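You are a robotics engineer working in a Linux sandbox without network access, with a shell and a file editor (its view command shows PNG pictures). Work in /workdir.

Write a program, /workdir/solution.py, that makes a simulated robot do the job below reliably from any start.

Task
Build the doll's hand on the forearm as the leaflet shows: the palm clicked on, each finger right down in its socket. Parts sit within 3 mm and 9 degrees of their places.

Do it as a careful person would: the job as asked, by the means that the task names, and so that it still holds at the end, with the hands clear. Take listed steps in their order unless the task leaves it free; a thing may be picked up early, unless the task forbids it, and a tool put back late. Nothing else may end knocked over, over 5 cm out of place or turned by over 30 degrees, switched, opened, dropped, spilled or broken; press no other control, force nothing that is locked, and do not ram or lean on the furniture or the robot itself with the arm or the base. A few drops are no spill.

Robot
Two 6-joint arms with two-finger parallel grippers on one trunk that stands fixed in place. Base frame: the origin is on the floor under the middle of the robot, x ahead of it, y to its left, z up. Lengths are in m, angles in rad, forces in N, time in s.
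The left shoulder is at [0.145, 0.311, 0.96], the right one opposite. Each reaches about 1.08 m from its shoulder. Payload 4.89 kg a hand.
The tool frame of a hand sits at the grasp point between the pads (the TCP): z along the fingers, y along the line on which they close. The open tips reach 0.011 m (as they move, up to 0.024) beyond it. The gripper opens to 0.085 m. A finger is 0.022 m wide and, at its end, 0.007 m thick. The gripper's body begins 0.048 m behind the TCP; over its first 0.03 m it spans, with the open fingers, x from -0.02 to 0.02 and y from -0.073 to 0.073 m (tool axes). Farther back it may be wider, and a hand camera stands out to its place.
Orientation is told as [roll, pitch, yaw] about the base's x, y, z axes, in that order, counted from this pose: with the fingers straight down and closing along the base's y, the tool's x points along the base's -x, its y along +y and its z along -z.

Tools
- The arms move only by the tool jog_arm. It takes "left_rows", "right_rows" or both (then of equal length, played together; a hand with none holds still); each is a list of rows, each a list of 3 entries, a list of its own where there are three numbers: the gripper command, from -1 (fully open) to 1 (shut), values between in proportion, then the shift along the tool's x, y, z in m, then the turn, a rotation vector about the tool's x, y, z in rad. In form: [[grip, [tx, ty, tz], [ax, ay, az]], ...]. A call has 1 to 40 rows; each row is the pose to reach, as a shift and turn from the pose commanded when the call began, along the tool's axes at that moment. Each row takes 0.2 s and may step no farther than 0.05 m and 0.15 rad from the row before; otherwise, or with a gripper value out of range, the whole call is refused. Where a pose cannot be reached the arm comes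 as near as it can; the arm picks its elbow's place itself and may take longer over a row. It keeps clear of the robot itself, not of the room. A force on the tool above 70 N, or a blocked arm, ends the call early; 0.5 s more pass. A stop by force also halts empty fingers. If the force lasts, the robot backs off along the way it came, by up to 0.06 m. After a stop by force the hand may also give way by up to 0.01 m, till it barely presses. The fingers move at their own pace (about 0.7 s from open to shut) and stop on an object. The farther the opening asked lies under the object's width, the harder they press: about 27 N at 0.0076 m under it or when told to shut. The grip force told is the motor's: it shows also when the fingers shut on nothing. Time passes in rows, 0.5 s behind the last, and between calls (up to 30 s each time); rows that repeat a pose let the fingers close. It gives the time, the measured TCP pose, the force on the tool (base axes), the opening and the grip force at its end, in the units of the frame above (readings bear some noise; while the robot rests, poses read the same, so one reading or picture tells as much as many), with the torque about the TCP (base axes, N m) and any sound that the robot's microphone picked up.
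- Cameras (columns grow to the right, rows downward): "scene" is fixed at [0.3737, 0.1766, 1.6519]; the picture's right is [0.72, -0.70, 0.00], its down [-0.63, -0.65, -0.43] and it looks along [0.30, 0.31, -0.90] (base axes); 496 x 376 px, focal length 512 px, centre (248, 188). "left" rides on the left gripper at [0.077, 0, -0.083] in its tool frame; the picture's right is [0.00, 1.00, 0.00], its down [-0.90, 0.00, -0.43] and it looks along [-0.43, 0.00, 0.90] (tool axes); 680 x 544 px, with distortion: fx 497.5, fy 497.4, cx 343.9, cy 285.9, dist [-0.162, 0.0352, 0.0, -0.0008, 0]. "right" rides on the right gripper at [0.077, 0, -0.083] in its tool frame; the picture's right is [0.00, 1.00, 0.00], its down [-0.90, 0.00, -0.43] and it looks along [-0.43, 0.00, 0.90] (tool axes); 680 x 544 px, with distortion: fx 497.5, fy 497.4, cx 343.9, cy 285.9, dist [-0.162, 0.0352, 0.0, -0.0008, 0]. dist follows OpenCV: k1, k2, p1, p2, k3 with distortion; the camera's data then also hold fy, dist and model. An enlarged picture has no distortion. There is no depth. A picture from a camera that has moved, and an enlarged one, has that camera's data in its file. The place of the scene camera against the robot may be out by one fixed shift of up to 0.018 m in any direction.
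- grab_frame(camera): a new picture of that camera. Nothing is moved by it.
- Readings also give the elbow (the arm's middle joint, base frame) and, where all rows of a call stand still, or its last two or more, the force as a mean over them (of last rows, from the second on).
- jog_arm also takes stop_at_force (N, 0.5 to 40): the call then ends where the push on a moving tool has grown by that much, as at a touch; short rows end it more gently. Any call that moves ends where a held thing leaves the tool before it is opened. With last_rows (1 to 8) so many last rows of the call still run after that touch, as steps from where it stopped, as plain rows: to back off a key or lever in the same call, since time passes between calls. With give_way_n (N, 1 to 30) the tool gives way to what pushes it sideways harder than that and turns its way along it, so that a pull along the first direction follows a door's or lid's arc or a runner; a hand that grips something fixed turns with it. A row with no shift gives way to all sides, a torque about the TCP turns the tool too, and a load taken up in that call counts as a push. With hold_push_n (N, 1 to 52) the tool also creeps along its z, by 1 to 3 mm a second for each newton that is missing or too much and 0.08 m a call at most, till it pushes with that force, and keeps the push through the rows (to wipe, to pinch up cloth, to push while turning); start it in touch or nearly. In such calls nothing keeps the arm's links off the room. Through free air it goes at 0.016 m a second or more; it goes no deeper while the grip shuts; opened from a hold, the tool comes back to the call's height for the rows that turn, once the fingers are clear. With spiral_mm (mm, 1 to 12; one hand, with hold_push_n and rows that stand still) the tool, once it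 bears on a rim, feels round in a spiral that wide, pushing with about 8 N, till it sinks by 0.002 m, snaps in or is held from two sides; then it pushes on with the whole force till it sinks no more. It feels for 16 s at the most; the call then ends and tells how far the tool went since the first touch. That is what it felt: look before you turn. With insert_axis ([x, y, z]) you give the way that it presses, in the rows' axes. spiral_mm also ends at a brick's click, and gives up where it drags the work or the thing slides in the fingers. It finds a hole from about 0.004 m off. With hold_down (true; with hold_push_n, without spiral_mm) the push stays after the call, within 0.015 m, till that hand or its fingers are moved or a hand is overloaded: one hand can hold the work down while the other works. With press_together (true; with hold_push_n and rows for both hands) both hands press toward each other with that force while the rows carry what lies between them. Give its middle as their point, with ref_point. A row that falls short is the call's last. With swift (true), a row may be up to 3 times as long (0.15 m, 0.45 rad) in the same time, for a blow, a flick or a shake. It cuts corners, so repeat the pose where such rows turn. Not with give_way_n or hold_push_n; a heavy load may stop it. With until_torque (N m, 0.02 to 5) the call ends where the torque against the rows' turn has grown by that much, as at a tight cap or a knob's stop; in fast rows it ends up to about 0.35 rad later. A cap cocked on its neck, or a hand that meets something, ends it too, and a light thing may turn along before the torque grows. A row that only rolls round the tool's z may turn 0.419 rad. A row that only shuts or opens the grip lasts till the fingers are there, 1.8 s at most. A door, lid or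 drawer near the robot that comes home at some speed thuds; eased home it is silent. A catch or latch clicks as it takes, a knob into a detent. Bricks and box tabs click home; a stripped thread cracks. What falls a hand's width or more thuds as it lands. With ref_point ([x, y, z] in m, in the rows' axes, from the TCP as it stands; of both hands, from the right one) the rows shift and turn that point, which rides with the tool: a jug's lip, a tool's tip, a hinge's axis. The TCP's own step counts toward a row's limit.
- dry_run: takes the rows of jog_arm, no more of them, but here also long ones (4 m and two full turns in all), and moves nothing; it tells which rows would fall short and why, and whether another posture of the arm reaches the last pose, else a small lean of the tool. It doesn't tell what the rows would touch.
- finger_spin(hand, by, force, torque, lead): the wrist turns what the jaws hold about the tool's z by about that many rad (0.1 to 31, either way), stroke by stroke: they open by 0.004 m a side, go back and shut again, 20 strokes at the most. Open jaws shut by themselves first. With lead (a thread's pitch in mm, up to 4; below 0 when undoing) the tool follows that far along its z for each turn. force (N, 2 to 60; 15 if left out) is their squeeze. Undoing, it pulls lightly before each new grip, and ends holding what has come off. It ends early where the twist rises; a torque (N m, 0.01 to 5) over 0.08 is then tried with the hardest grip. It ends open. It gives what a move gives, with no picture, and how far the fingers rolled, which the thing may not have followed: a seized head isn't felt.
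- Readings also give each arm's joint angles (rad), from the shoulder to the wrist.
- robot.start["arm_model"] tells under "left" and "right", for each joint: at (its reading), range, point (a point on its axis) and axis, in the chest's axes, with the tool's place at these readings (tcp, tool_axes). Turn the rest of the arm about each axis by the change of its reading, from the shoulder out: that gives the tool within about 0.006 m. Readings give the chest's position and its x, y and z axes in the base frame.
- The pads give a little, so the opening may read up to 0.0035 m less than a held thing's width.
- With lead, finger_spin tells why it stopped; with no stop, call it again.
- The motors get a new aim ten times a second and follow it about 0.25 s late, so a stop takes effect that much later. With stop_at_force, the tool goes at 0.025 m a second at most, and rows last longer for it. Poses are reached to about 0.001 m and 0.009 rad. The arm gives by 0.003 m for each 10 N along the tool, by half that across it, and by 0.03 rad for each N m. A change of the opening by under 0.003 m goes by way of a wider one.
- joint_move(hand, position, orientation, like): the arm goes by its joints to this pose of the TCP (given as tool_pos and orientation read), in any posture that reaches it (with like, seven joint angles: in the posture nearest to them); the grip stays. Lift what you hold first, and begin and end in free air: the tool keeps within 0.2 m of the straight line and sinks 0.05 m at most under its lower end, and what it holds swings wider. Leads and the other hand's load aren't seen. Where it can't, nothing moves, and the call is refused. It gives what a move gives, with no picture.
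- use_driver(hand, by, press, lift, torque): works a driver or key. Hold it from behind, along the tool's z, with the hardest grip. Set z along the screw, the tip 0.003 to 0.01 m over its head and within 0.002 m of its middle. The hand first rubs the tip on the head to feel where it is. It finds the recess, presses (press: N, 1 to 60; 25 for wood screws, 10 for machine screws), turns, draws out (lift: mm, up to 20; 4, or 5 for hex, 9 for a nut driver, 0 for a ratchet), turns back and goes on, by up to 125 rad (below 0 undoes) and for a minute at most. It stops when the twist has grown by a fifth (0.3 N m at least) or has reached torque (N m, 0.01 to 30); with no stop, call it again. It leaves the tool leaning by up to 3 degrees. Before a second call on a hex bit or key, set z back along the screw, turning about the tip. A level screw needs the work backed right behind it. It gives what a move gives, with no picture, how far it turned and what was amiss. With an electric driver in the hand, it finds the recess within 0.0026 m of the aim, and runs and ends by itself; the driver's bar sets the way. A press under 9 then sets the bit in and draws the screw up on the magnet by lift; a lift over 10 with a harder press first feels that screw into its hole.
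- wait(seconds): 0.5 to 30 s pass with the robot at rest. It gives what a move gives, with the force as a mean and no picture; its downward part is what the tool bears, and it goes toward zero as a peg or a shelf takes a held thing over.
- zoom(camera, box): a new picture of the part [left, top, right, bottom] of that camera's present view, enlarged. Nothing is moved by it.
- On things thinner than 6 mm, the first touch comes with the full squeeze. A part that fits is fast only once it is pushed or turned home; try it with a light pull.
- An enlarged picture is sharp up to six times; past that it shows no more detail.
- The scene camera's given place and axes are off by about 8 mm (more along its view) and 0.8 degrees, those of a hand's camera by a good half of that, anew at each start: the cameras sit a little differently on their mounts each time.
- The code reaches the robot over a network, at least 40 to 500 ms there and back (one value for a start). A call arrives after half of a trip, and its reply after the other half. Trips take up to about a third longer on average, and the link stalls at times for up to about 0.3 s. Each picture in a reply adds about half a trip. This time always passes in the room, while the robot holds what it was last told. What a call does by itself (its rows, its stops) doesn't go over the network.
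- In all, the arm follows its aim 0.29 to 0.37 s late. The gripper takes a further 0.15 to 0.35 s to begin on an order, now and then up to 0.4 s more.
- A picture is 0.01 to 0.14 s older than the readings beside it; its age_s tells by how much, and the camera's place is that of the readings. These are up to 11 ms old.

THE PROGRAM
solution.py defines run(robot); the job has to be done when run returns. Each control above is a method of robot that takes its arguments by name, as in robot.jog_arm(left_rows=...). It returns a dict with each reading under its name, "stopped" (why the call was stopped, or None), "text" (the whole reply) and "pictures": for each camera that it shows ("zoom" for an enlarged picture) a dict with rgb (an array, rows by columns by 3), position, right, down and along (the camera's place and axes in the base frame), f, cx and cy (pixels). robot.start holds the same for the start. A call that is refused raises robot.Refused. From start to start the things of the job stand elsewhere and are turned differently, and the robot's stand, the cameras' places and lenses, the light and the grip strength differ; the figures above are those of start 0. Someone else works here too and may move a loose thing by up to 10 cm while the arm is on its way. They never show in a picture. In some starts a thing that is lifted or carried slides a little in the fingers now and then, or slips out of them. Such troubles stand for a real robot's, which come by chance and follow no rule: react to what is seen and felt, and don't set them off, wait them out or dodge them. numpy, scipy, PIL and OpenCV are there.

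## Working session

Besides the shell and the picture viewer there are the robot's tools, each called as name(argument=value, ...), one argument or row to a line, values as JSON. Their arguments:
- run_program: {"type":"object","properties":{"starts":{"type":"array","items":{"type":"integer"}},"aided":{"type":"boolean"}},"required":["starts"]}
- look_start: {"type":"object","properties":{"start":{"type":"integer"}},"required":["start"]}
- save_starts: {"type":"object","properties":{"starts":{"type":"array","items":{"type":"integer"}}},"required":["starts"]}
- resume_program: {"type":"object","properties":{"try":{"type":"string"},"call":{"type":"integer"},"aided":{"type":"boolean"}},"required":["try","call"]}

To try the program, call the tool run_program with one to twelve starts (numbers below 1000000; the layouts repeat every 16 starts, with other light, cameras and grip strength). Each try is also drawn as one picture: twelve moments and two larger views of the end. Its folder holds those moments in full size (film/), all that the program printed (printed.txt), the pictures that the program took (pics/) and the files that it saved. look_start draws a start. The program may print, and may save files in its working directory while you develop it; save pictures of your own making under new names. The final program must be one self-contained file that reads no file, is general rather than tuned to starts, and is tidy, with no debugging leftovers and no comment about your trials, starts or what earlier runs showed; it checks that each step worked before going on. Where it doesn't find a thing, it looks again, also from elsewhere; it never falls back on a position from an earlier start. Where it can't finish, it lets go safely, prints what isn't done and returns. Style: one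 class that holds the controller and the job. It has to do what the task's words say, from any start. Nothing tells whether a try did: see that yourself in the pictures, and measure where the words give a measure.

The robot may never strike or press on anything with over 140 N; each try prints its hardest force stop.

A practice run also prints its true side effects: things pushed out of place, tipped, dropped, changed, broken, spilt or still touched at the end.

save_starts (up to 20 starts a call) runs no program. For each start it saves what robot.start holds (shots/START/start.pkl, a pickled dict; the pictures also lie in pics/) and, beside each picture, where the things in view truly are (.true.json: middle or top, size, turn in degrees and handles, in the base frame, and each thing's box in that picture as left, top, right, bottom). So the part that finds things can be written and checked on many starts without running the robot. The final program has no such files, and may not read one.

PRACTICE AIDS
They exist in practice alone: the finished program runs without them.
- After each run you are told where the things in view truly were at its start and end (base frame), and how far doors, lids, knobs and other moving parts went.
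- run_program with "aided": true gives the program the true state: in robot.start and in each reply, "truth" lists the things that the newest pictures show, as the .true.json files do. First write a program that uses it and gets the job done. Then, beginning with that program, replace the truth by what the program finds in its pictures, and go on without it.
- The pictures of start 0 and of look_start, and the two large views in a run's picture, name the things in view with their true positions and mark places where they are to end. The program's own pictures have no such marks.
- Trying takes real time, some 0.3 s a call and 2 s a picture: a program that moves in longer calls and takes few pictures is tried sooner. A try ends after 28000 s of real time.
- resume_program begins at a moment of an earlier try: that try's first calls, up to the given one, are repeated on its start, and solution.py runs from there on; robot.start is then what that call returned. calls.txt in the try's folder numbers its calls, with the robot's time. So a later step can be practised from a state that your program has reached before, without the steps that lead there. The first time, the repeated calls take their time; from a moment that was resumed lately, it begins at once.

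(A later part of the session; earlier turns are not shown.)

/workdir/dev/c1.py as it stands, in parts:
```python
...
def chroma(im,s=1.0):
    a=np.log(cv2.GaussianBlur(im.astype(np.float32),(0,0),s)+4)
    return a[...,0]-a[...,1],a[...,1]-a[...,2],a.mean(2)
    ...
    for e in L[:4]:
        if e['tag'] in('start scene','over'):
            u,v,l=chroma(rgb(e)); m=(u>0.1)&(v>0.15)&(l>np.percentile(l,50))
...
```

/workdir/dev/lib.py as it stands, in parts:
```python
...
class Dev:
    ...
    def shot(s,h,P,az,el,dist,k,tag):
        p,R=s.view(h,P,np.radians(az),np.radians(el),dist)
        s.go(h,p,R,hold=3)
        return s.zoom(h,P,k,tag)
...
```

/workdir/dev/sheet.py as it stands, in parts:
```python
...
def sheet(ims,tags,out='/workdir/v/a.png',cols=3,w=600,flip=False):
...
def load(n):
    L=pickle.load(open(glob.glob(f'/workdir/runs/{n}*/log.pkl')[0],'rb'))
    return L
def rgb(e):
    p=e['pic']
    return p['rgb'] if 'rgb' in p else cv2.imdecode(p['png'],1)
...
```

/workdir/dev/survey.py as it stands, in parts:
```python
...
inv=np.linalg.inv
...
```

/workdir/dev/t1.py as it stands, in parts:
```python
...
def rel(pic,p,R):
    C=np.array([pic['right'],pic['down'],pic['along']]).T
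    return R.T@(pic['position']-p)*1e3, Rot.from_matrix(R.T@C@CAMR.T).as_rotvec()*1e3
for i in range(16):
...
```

View /workdir/v/a.png

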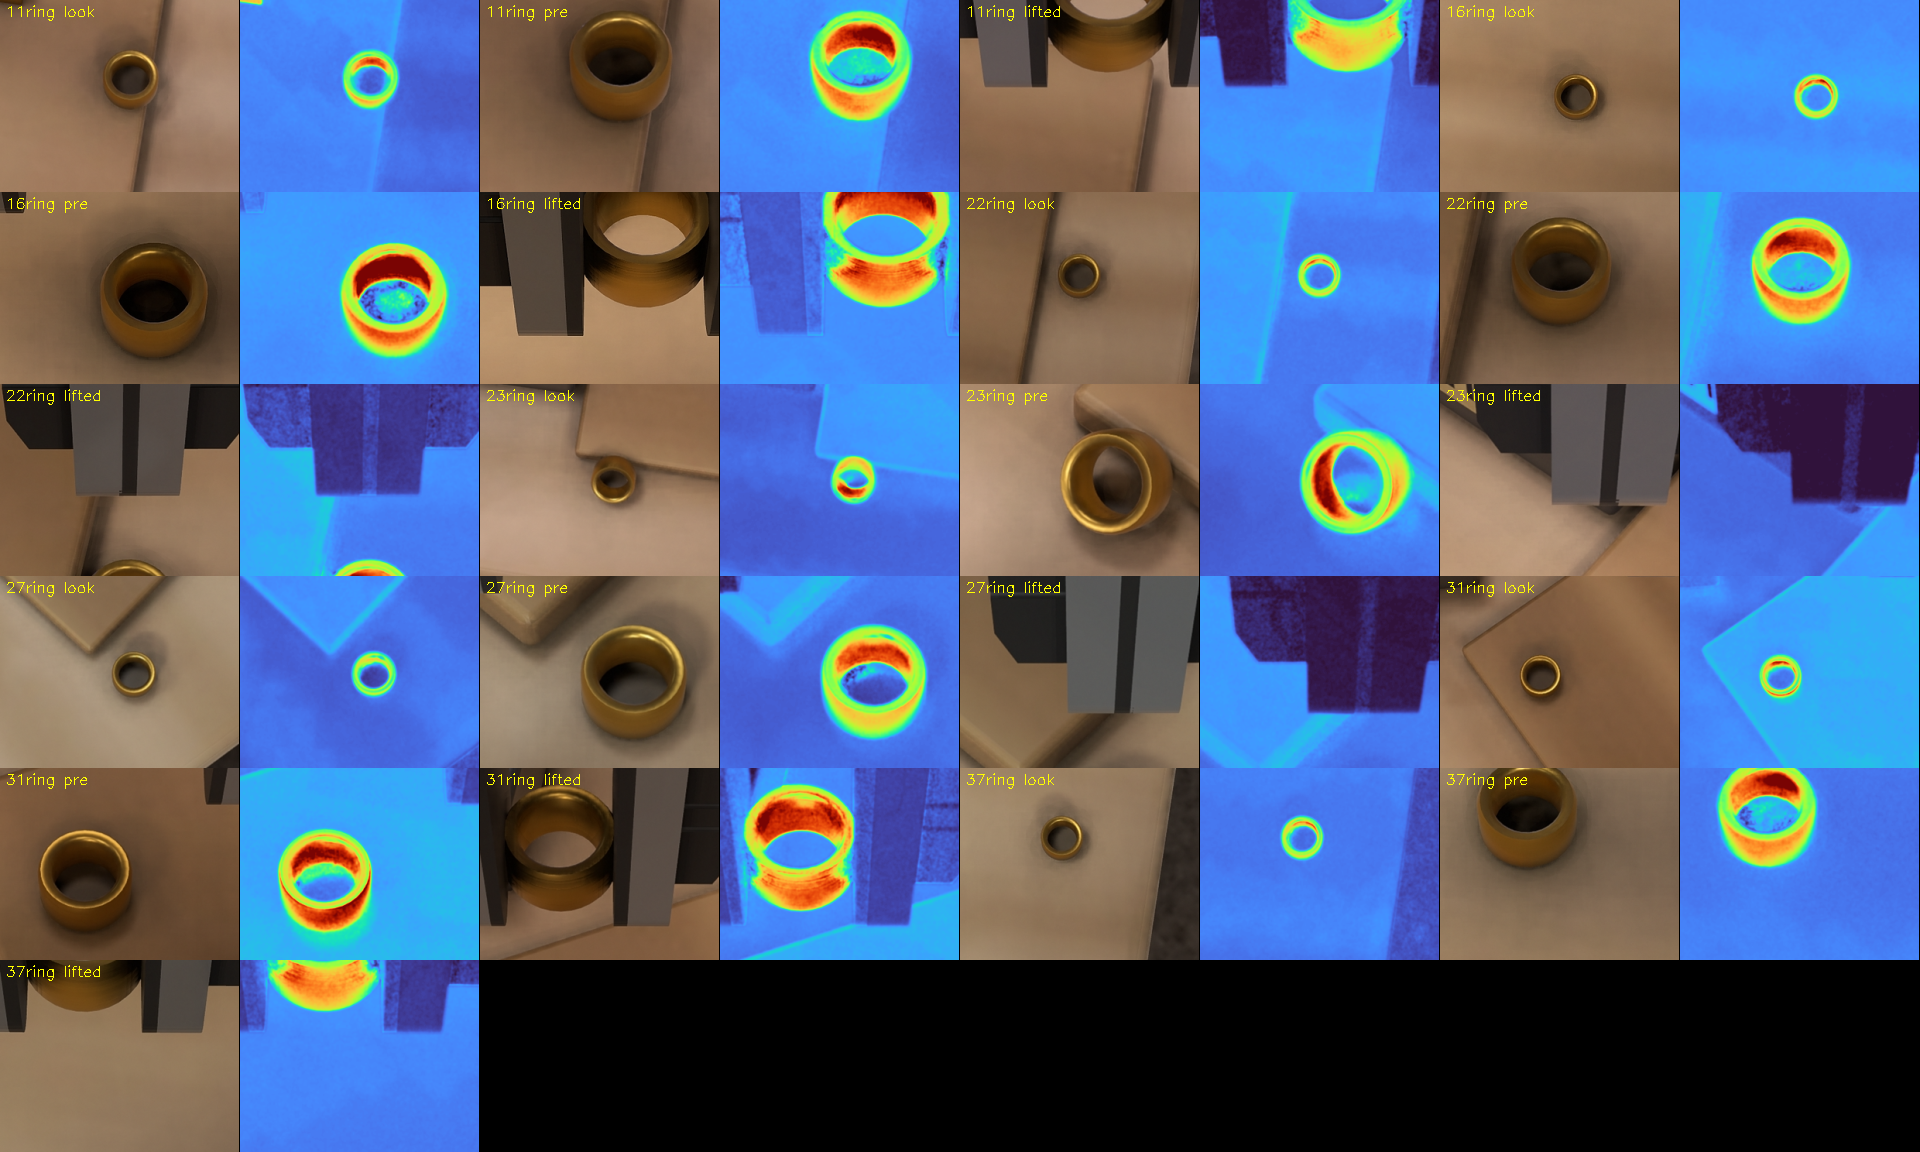

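```bash
cd /workdir && cat > dev/c2.py <<'E'
import sys; sys.path.insert(0,'dev')
from c1 import *
N=300
def wood(im):
    u,v,l=chroma(im); m=(u>0.08)&(v>0.12)&(l>np.percentile(l,50))
    H,a,b=np.histogram2d(u[m],v[m],bins=100,range=[[0,1],[0,1]]); H=cv2.GaussianBlur(H,(0,0),1.5); i,j=np.unravel_index(H.argmax(),H.shape)
    return (i+.5)/100,(j+.5)/100
out=[]
for pat,rng in[('cal|pre|lifted|end|hover|look',(-1.6,2.0,-1.4,2.2)),('cal|pre|lifted|end|hover|look',(-0.35,0.55,-0.35,0.55))]:
  H=np.zeros((N,N)); C=np.zeros((N,N,3))
  for n in runs:
    L=load(n); w=wood(rgb(L[3]))
    if not out: print(n,w,wood(rgb(L[0])) if L[0]['tag']=='start scene' else '')
    for e in L:
        if re.search(pat,e['tag']):
            im=rgb(e); u,v,l=chroma(im,1.5); u=u-w[0]+0.14; v=v-w[1]+0.22
            g=np.hypot(*np.gradient(u))+np.hypot(*np.gradient(v))+0.3*np.hypot(*np.gradient(l)); m=(g<0.02)&(l>np.log(14))
            i=np.clip(((u[m]-rng[0])/(rng[1]-rng[0])*N).astype(int),0,N-1); j=np.clip(((v[m]-rng[2])/(rng[3]-rng[2])*N).astype(int),0,N-1); k=j*N+i
            H+=np.bincount(k,minlength=N*N).reshape(N,N)
            for c in range(3): C[...,c]+=np.bincount(k,im[...,c][m],N*N).reshape(N,N)
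  C/=H[...,None]+1e-6; C=C/(C.max(2,keepdims=True)+1e-6)*255*np.clip(np.log(H+1)/(9 if not out else 11),0,1)[...,None]**(1 if not out else 2)
  im=cv2.resize(C.astype(np.uint8),None,fx=3,fy=3,interpolation=0)
  st=0.4 if not out else 0.1
  for x in np.arange(-2,2.2,st):
    a=int((x-rng[0])/(rng[1]-rng[0])*900); b=int((x-rng[2])/(rng[3]-rng[2])*900)
    im[:,a:a+1]|=np.uint8(60 if a>0 else 0); im[b:b+1]|=np.uint8(60 if b>0 else 0)
    cv2.putText(im,'%.1f'%x,(a,12),0,0.45,(255,255,0)); cv2.putText(im,'%.1f'%x,(0,b),0,0.45,(255,255,0))
  out.append(im)
cv2.imwrite('v/a.png',np.hstack(out)[...,::-1])
E
python3 dev/c2.py
```

```text
011 (np.float64(0.205), np.float64(0.175)) (np.float64(0.145), np.float64(0.135))
012_start16 (np.float64(0.235), np.float64(0.305)) (np.float64(0.115), np.float64(0.135))
012_start22 (np.float64(0.205), np.float64(0.245)) (np.float64(0.245), np.float64(0.255))
012_start23 (np.float64(0.205), np.float64(0.205)) (np.float64(0.205), np.float64(0.215))
012_start27 (np.float64(0.155), np.float64(0.215)) (np.float64(0.135), np.float64(0.175))
012_start31 (np.float64(0.255), np.float64(0.285)) (np.float64(0.245), np.float64(0.275))
012_start37 (np.float64(0.175), np.float64(0.255)) (np.float64(0.155), np.float64(0.235))
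```

View /workdir/v/a.png

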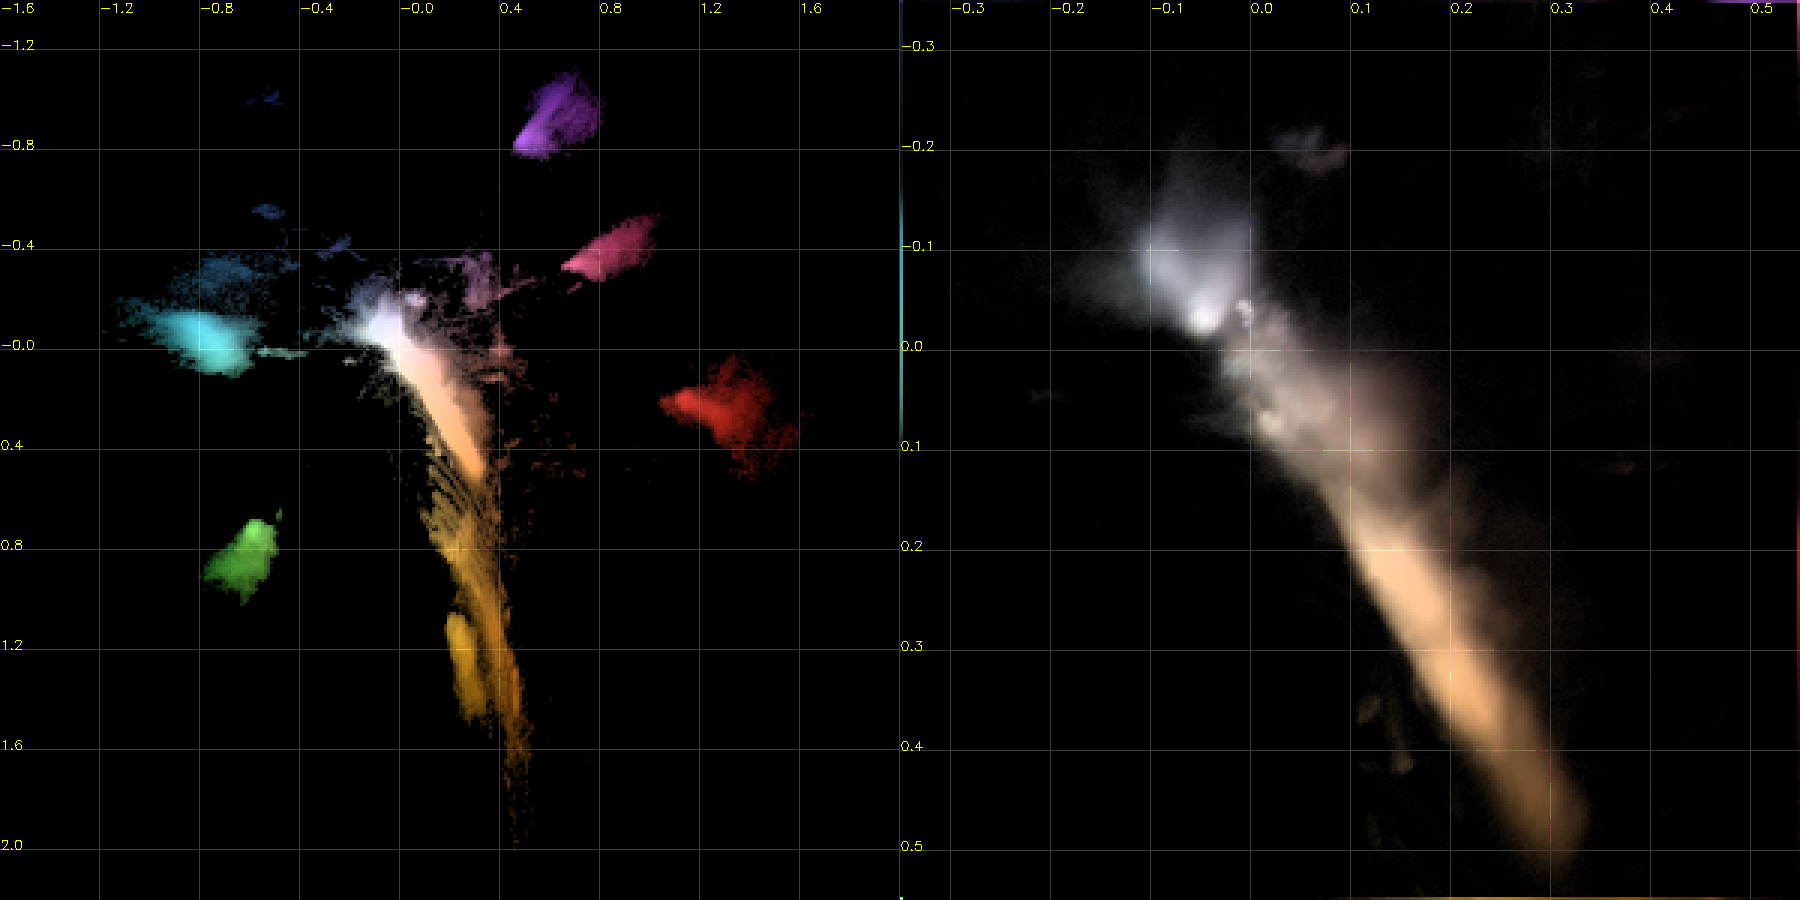

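```bash
cd /workdir && cat > dev/vis.py <<'E'
from types import SimpleNamespace
import cv2
import numpy as np
from numpy.linalg import inv, norm
from scipy.optimize import least_squares
from scipy.spatial.transform import Rotation

MM = 0.001
DEG = np.pi / 180


def shift(x, y, z):
    pose = np.eye(4)
    pose[:3, 3] = x, y, z
    return pose


def turn(x, y, z):
    pose = np.eye(4)
    pose[:3, :3] = cv2.Rodrigues(np.array([x, y, z], float))[0]
    return pose


def rotvec(pose):
    return Rotation.from_matrix(pose[:3, :3]).as_rotvec()


def apply(pose, points):
    return np.asarray(points) @ pose[:3, :3].T + pose[:3, 3]


def ramp(value, low, high):
    return np.clip((value - low) / (high - low), 0, 1)


def lathe(*profile):
    """Points of a round body about z, from (radius, height) pairs in mm."""
    around = np.linspace(0, 2 * np.pi, 32, endpoint=False)
    return MM * np.array([(r * np.cos(a), r * np.sin(a), z) for r, z in profile for a in around])


def block(x, y, bottom, top):
    """Corners of a box about z, from its half sizes and heights in mm."""
    return MM * np.array([(a, b, z) for a in (-x, x) for b in (-y, y) for z in (bottom, top)])


def piece(colour, points, pose=np.eye(4), kind='solid'):
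    """A convex piece of a thing. Its kind is solid, face (flat, seen from +z only) or hole."""
    return SimpleNamespace(colour=colour, points=apply(pose, points), kind=kind, axis=pose[:3, 2])


HUES = {'teal': (200, 45, 0.25, 0.55), 'green': (127, 25, 0.35, 0.7), 'purple': (-58, 19, 0.3, 0.65),
        'pink': (-23, 16, 0.3, 0.6), 'red': (12, 20, 0.45, 0.85), 'yellow': (79, 14, 0.6, 1.0),
        'gold': (73, 18, 0.5, 0.85)}


class Eyes:
    mount = np.eye(4)
    tint = (0.07, 0.02)

    def develop(self, shot, on_hand=True):
        frame = shift(*shot['position'])
        frame[:3, :3] = Rotation.from_matrix(np.array([shot['right'], shot['down'], shot['along']]).T).as_matrix()
        logs = np.log(cv2.GaussianBlur(shot['rgb'].astype(np.float32), (0, 0), 0.7) + 4)
        return SimpleNamespace(frame=frame, f=shot['f'], centre=np.array([shot['cx'], shot['cy']]) - 0.5, on_hand=on_hand, maps={},
                               u=logs[..., 0] - logs[..., 1], v=logs[..., 1] - logs[..., 2], light=logs.mean(2), tint=self.tint)

    @staticmethod
    def wood_tint(picture):
        warm = (picture.u > 0.05) & (picture.v > 0.08) & (picture.light > np.percentile(picture.light, 60))
        counts = np.histogram2d(picture.u[warm], picture.v[warm], 100, [[0, 1], [0, 1]])[0]
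        peak = np.unravel_index(cv2.GaussianBlur(counts, (0, 0), 2).argmax(), counts.shape)
        return (peak[0] + 0.5) / 100 - 0.14, (peak[1] + 0.5) / 100 - 0.22

    def colour_map(self, picture, colour):
        if colour not in picture.maps:
            u, v = picture.u - picture.tint[0], picture.v - picture.tint[1]
            if colour in HUES:
                hue, spread, faint, full = HUES[colour]
                off = np.abs((np.arctan2(v, u) / DEG - hue + 180) % 360 - 180)
                found = ramp(off, 1.25 * spread, 0.75 * spread) * ramp(np.hypot(u, v), faint, full)
            elif colour == 'board':
                found = ramp(u + v, 0.38, 0.56) * ramp(v, 0.75, 0.6)
            else:
                found = ramp(u + v, 0.34, 0.1) * ramp(np.hypot(u, v), 0.5, 0.35)
            picture.maps[colour] = found.astype(np.float32)
        return picture.maps[colour]

    def camera(self, picture):
        return picture.frame @ self.mount if picture.on_hand else picture.frame

    def outline(self, picture, shape, view):
        """Visible points along the outlines of a shape: for each piece the points, pixels and outward directions."""
        hulls = []
        for part in shape:
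            seen = apply(view, part.points)
            middle = seen.mean(0)
            if seen[:, 2].min() < 0.02 or part.kind == 'face' and view[:3, :3] @ part.axis @ middle > -0.25 * norm(middle):
                continue
            pixels = picture.centre + picture.f * seen[:, :2] / seen[:, 2:]
            order = cv2.convexHull(pixels.astype(np.float32), returnPoints=False).ravel()
            order = np.r_[order, order[0]]
            sides = np.diff(pixels[order], axis=0)
            lengths = norm(sides, axis=1) + 1e-9
            hulls.append(SimpleNamespace(part=part, depth=middle[2], points=part.points[order], pixels=pixels[order], lengths=lengths,
                                         normals=np.c_[sides[:, 1], -sides[:, 0]] / lengths[:, None]))
        for hull in hulls:
            run = np.r_[0, np.cumsum(hull.lengths)]
            count = int(np.clip(run[-1] * hull.depth / picture.f / (0.8 * MM), 16, 64))
            at = (np.arange(count) + 0.5) * run[-1] / count
            side = np.searchsorted(run, at) - 1
            share = ((at - run[side]) / hull.lengths[side])[:, None]
            points = hull.points[side] * (1 - share) + hull.points[side + 1] * share
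            seen = apply(view, points)
            pixels = picture.centre + picture.f * seen[:, :2] / seen[:, 2:]
            keep = ((pixels > 4) & (pixels < np.array(picture.u.shape[::-1]) - 5)).all(1)
            for other in hulls:
                if other is hull or 'face' in (hull.part.kind, other.part.kind) or (hull.part.kind == 'hole') != (other.part.kind == 'hole'):
                    continue
                inside = (pixels @ other.normals.T - (other.pixels[:-1] * other.normals).sum(1)).max(1) < 1
                if hull.part.kind == 'hole':
                    keep &= inside
                elif other.depth < hull.depth or other.part.colour == hull.part.colour:
                    keep &= ~inside
            if keep.any():
                yield hull.part.colour, points[keep], pixels[keep], hull.normals[side[keep]] * (-1 if hull.part.kind == 'hole' else 1)

    def edges(self, picture, shape, pose, reach):
        """Matches the outline with edges within reach. Rows: model point, normal of the edge's plane of sight, strength."""
        view = inv(self.camera(picture)) @ pose
        blur = max(1.5, 0.25 * reach * picture.f / max(view[2, 3], 0.05))
        taps = np.arange(-21, 22) / 3
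        gap = taps[:, None] - taps[9:-9]
        inner = np.maximum(-gap, 0) * np.exp(-gap ** 2 / 2)
        outer = np.maximum(gap, 0) * np.exp(-gap ** 2 / 2)
        inner, outer = inner / inner.sum(0), outer / outer.sum(0)
        rows = [np.zeros((0, 7))]
        for colour, points, pixels, normals in self.outline(picture, shape, view):
            lines = (pixels[:, None] + normals[:, None] * (taps * blur)[:, None]).astype(np.float32)
            hue, light = (cv2.remap(m, lines, None, cv2.INTER_LINEAR, borderMode=cv2.BORDER_REPLICATE)
                          for m in (self.colour_map(picture, colour), picture.light))
            step = hue @ (inner - outer)
            strength = np.maximum(step, 0)
            if colour not in HUES:
                strength = strength + 0.4 * (hue @ inner) * (step > -0.2) * ramp(np.abs(light @ (inner - outer)), 0, 0.4)
            best = (strength * (1 - 0.02 * taps[9:-9] ** 2)).argmax(1)
            found = pixels + normals * (taps[9:-9][best] * blur)[:, None]
            planes = np.c_[normals, -(normals * (found - picture.centre)).sum(1) / picture.f]
            strength = ramp(strength[np.arange(len(best)), best], 0.12, 0.5) * (best > 0) * (best < 24)
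            rows.append(np.c_[points, planes / norm(planes, axis=1)[:, None], strength])
        return np.vstack(rows)

    def fit(self, pictures, shape, guess, slack, axes=None, reaches=(4, 2.5, 1.5, 0.8, 0.8)):
        """Moves a shape onto its edges in the pictures. Gives its pose and the share of its outline that was found.

        slack says how far the guess may be out, in mm and degrees, along and about the given axes.
        """
        axes = shift(*apply(guess, shape[0].points.mean(0))) if axes is None else axes
        stiffness = 1 / (np.array(slack) * [MM, MM, MM, DEG, DEG, DEG]) ** 2
        move, pose = np.zeros(6), guess
        for reach in reaches:
            rows = [(self.edges(p, shape, pose, reach * MM), inv(axes) @ self.camera(p), p.f) for p in pictures]
            points = apply(inv(axes) @ guess, np.vstack([r[:, :3] for r, _, _ in rows]))
            planes = np.vstack([r[:, 3:6] @ eye[:3, :3].T for r, eye, _ in rows])
            eyes = np.vstack([np.tile(eye[:3, 3], (len(r), 1)) for r, eye, _ in rows])
            noise = np.concatenate([np.full(len(r), max(0.25 * reach * MM, 0.7 * norm(eye[:3, 3]) / f)) for r, eye, f in rows])
            strength = np.concatenate([r[:, 6] for r, _, _ in rows])
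            if len(strength) < 10:
                return guess, 0.0
            for _ in range(3):
                turned = apply(turn(*move[3:]), points)
                errors = (planes * (turned + move[:3] - eyes)).sum(1)
                slopes = np.c_[planes, np.cross(turned, planes)]
                weights = 0.3 * strength / (noise ** 2 + errors ** 2)
                move = move - np.linalg.solve(slopes.T * weights @ slopes + np.diag(stiffness), slopes.T @ (weights * errors) + stiffness * move)
            pose = axes @ shift(*move[:3]) @ turn(*move[3:]) @ inv(axes) @ guess
        return pose, float((strength * np.exp(-0.5 * (errors / (1.5 * noise)) ** 2)).sum() / max(len(strength), 30))

    def on_plane(self, picture, pixel, height):
        eye = self.camera(picture)
        ray = eye[:3, :3] @ np.r_[(pixel - picture.centre) / picture.f, 1]
        return eye[:3, 3] + ray * (height - eye[2, 3]) / min(ray[2], -0.1)

    def spots(self, picture, colour_map, radii, height, count):
        """Places at the given height where a patch of the colour stands out, best first."""
        rows, columns = colour_map.shape
        corners = np.array([self.on_plane(picture, np.array(c), height)[:2] for c in ((0, 0), (columns, 0), (0, rows), (columns, rows))])
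        eye = self.camera(picture)
        low, high = (np.clip(c, eye[:2, 3] - 0.9, eye[:2, 3] + 0.9) for c in (corners.min(0), corners.max(0)))
        cell = max(radii[1] * MM / 8, (eye[2, 3] - height) / picture.f)
        lens = np.array([[picture.f, 0, picture.centre[0]], [0, picture.f, picture.centre[1]], [0, 0, 1]])
        warp = lens @ (inv(eye) @ shift(*low, height))[:3, [0, 1, 3]] * [cell, cell, 1]
        flat = cv2.warpPerspective(colour_map, warp, tuple(((high - low) / cell).astype(int) + 1), flags=cv2.INTER_LINEAR | cv2.WARP_INVERSE_MAP)
        size = int(1.3 * radii[2] * MM / cell) + 1
        radius = np.hypot(*np.mgrid[-size:size + 1, -size:size + 1]) * cell / MM
        patch = (radius >= radii[0]) & (radius <= radii[1])
        around = (radius < 0.75 * radii[0]) | (radius >= radii[2]) & (radius <= 1.3 * radii[2])
        score = cv2.filter2D(flat, -1, patch / patch.sum() - around / around.sum(), borderType=cv2.BORDER_CONSTANT)
        found = []
        while len(found) < count and score.max() > 0.12:
            row, column = np.unravel_index(score.argmax(), score.shape)
            found.append((np.r_[low + cell * np.array([column, row]), height], float(score.max())))
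            cv2.circle(score, (int(column), int(row)), size, 0, -1)
        return found
E
cat > dev/h.py <<'E'
import sys; sys.path.insert(0,'/workdir/dev')
from vis import *
from sheet import load,rgb,sheet,pickle
np.set_printoptions(suppress=True,precision=2,linewidth=170)
RUNS=['011','012_start16','012_start22','012_start23','012_start27','012_start31','012_start37']
def pic(E,e):
    d=dict(e['pic']); d['rgb']=rgb(e); p=E.develop(d); p.rgb=d['rgb']; return p
def truth(e,n):
    t=next(t for k,t in e['T'].items() if n in k)
    return shift(*t['centre'])@turn(0,0,t['yaw']*DEG)@shift(-0.0037 if n=='palm' else 0,0,-t['size'][2]/2)
def draw(E,p,items,crop=None,gain=1.3):
    im=np.clip(p.rgb*gain,0,255).astype(np.uint8).copy(); A=[]
    for shape,pose in items:
        for c,P,px,n in E.outline(p,shape,inv(E.camera(p))@pose):
            A.append(px)
            for q in px: cv2.circle(im,(int(q[0]*16),int(q[1]*16)),20,(0,255,0) if c not in('green','teal') else (255,0,255),-1,cv2.LINE_AA,4)
    if crop and A:
        A=np.vstack(A); c=(A.min(0)+A.max(0))/2; r=max((A.max(0)-A.min(0)).max()/2*crop,30)
        im=cv2.getRectSubPix(im,(int(2.5*r),int(2*r)),tuple(map(float,c)))
    return im
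def stand_shape(b=(45,35,25),sl=(17,16,74.5),w=(11,90,9.3,92),t=(4.8,1.9,107)):
    return [piece('teal',lathe((sl[0],b[2]),(sl[1],sl[2]))),piece('plain',block(b[0],b[1],0,b[2])),piece('plain2',lathe((w[0],sl[2]),(w[0],w[1]),(w[2],w[3]))),piece('gold',block(t[0],t[1],w[3],t[2]))]
def calibrate(E,pics,shape,S):
    def poses(x): return E.mount@shift(*x[:3])@turn(*x[3:6]),shift(*x[6:9])@S@turn(0,0,x[9])
    def solve(rows):
        def res(x):
            M,T=poses(x)
            return np.concatenate([np.sqrt(r[:,6])*(r[:,3:6]*apply(inv(p.frame@M)@T,r[:,:3])).sum(1) for p,r in zip(pics,rows)])/MM
        return least_squares(res,np.zeros(10),loss='soft_l1',f_scale=0.15,x_scale=MM)
    return poses,solve
E
cat > dev/h1.py <<'E'
from h import *
import time
out=[];tags=[];CAL={}
for n in RUNS:
    L=load(n); E=Eyes(); E.tint=E.wood_tint(pic(E,L[3])); C=[e for e in L if e['tag']=='cal']; P=[pic(E,e) for e in C]
    S=truth(C[-1],'stand'); sh=stand_shape(); rows=[]; t=time.time(); Q=[]
    for p in P:
        sp=E.spots(p,E.colour_map(p,'teal'),(0,18,28),0.73+0.05,1)
        G=shift(*(sp[0][0]-[0,0,0.05]-S[:3,3]))@S if sp else S
        T,q=E.fit([p],sh,G,(10,10,10,2,2,3),reaches=(10,7,4,2.5,1.5,0.8,0.8)); rows.append(E.edges(p,sh,T,0.8*MM)); Q.append(q)
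    for it in range(2):
        poses,solve=calibrate(E,P,sh,S); r=solve(rows); E.mount,S=poses(r.x); rows=[E.edges(p,sh,S,0.8*MM) for p in P]
    print(n,np.array(E.tint),np.array(Q),'mount',E.mount[:3,3]*1e3,rotvec(E.mount)*1e3,'S err',(S-truth(C[-1],'stand'))[:3,3]*1e3,'%.1f'%(rotvec(inv(truth(C[-1],'stand'))@S)[2]/DEG),'res %.3f'%np.median(abs(r.fun)),'%.1fs'%(time.time()-t))
    CAL[n]=(E.tint,E.mount,S)
    if n in('012_start16','012_start27'):
        for p in P: out.append(draw(E,p,[(sh,S)])); tags.append(n)
pickle.dump(CAL,open('/workdir/v/cal.pkl','wb'))
sheet(out,tags,cols=4,w=480,flip=True)
E
python3 dev/h1.py
```

```text
011 [ 0.06 -0.05] [0.58 0.6  0.62 0.5  0.58 0.74] mount [ 3.61 -4.6   4.84] [ 2.6  -1.74  1.57] S err [ 0.07 -0.8  -0.27] 0.4 res 0.265 0.5s
012_start16 [0.08 0.08] [0.58 0.73 0.67 0.44 0.71 0.57] mount [ 3.59  1.89 10.27] [ 3.56  7.43 -9.27] S err [ 0.02 -0.16  0.47] 1.3 res 0.244 0.5s
012_start22 [0.07 0.04] [0.58 0.63 0.51 0.48 0.66 0.73] mount [ 1.64 -2.01  1.31] [ 5.92 -4.22  3.25] S err [ 0.05  0.19 -0.03] -0.4 res 0.286 0.4s
012_start23 [ 0.06 -0.02] [0.65 0.7  0.61 0.48 0.58 0.76] mount [ 4.22 -0.4  13.91] [-1.17  3.17 -6.66] S err [-0.06 -0.14  0.34] 0.3 res 0.219 0.4s
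012_start27 [ 0.01 -0.01] [0.61 0.68 0.64 0.56 0.66 0.61] mount [ 4.29  1.39 10.71] [ 1.19  1.33 -0.01] S err [-0.25 -0.04  0.11] -0.3 res 0.260 0.4s
012_start31 [0.11 0.06] [0.53 0.91 0.84 0.62 0.51 0.02] mount [ -5.97 -55.21  81.46] [  19.83   51.96 -376.64] S err [  3.39 -13.33 -98.64] 20.1 res 0.000 0.4s
012_start37 [0.03 0.04] [0.62 0.58 0.57 0.42 0.61 0.73] mount [-2.88 -6.76 -1.15] [ 6.84 -7.34 -1.05] S err [-0.11  0.2   0.03] -0.6 res 0.296 0.4s
```

View /workdir/v/a.png

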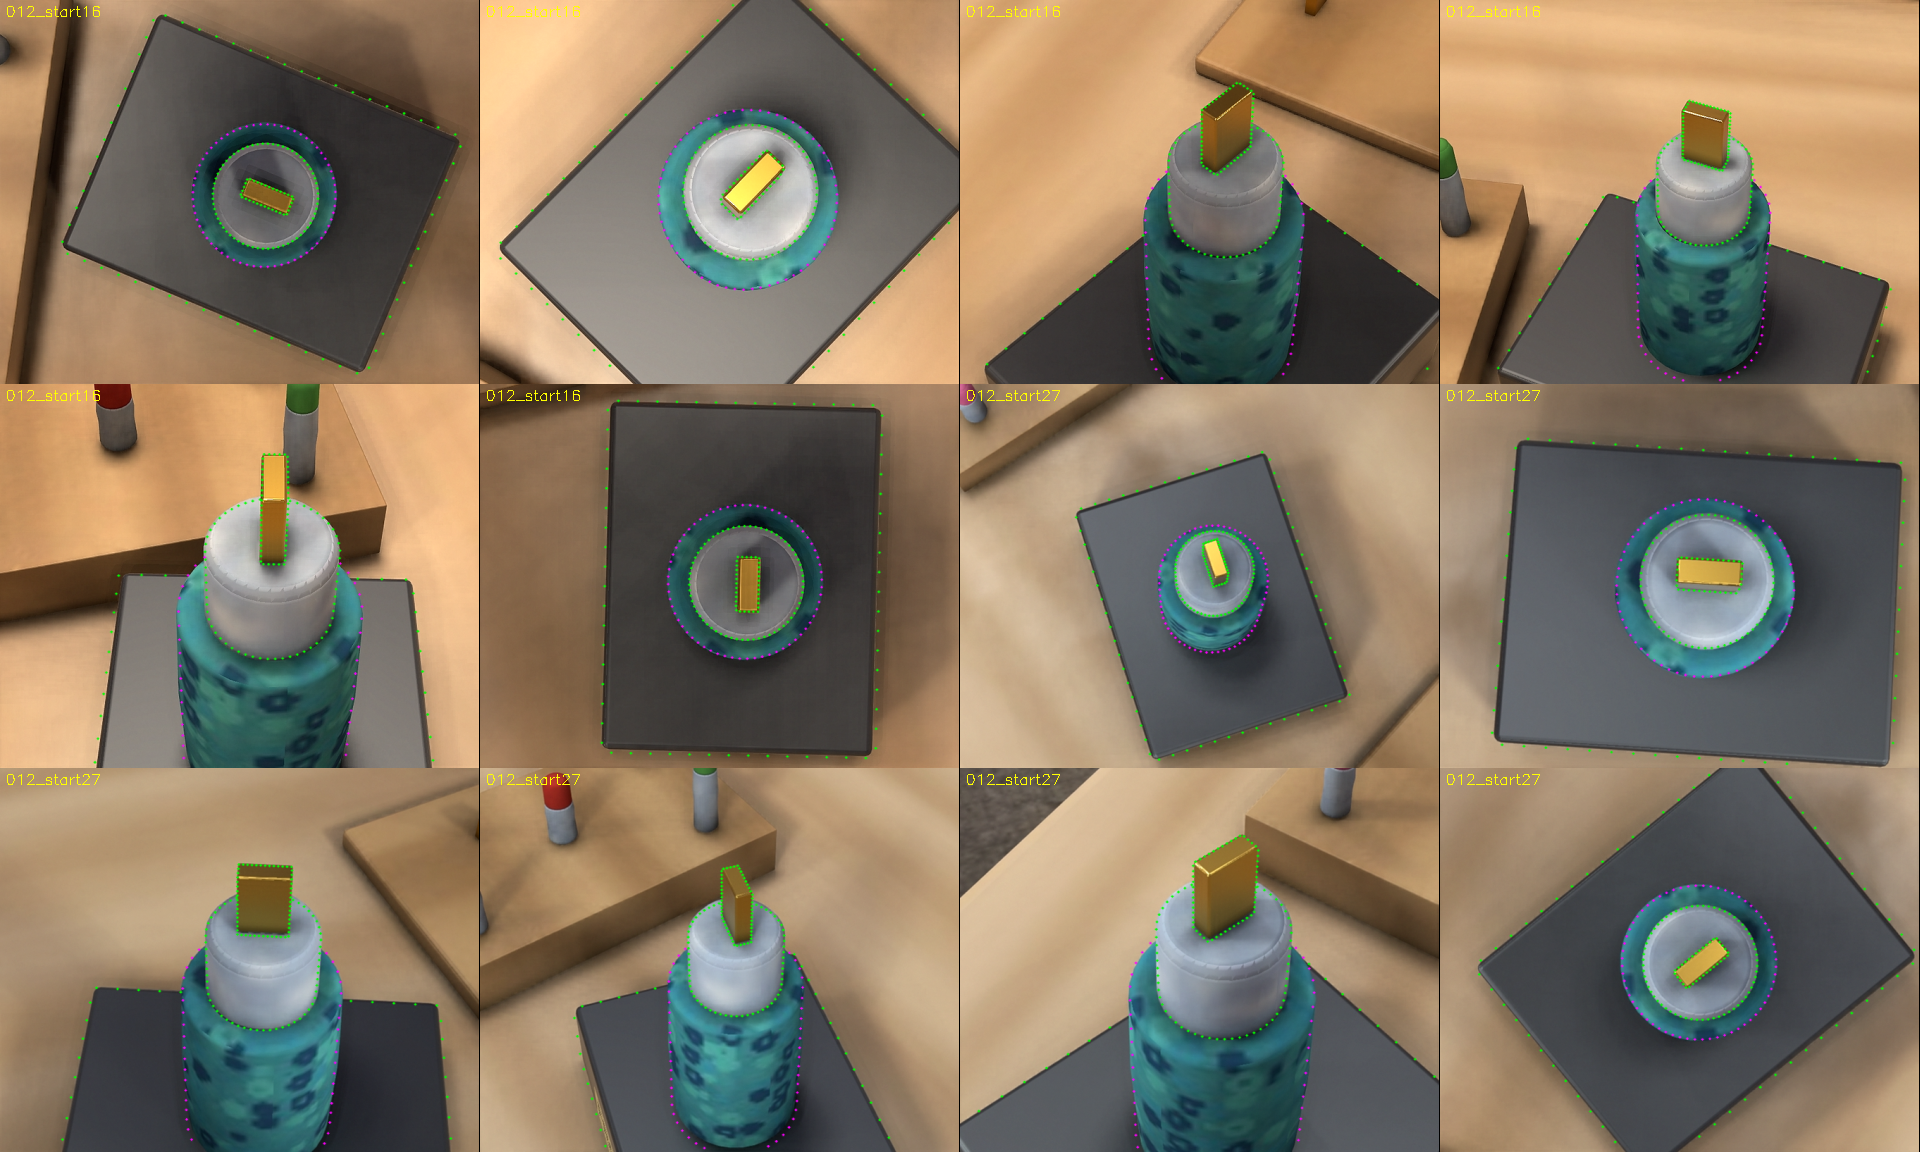

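```bash
cd /workdir; ls; ls dev runs; wc -l dev/*.py solution.py
```

```text
dev
pics
runs
shots
solution.py
start0
v
dev:
brief.py
c1.py
c2.py
geo.py
h.py
h1.py
lib.py
p1.py
p2.py
p3.py
p4.py
p5.py
p6.py
sheet.py
survey.py
t1.py
t2.py
t3.py
t4.py
t5.py
vis.py

runs:
003_start11
004_start2
005_start2
006_start2
007_start3
008_start2
009_start2
010_start2
011_start3
012_start16
012_start22
012_start23
012_start27
012_start31
012_start37
013_start21
013_start39
   12 dev/brief.py
   23 dev/c1.py
   29 dev/c2.py
   32 dev/geo.py
   30 dev/h.py
   18 dev/h1.py
   72 dev/lib.py
   21 dev/p1.py
   35 dev/p2.py
   25 dev/p3.py
   36 dev/p4.py
   48 dev/p5.py
   28 dev/p6.py
   22 dev/sheet.py
  137 dev/survey.py
   16 dev/t1.py
   59 dev/t2.py
   11 dev/t3.py
   41 dev/t4.py
   23 dev/t5.py
  204 dev/vis.py
  143 solution.py
 1065 total
```

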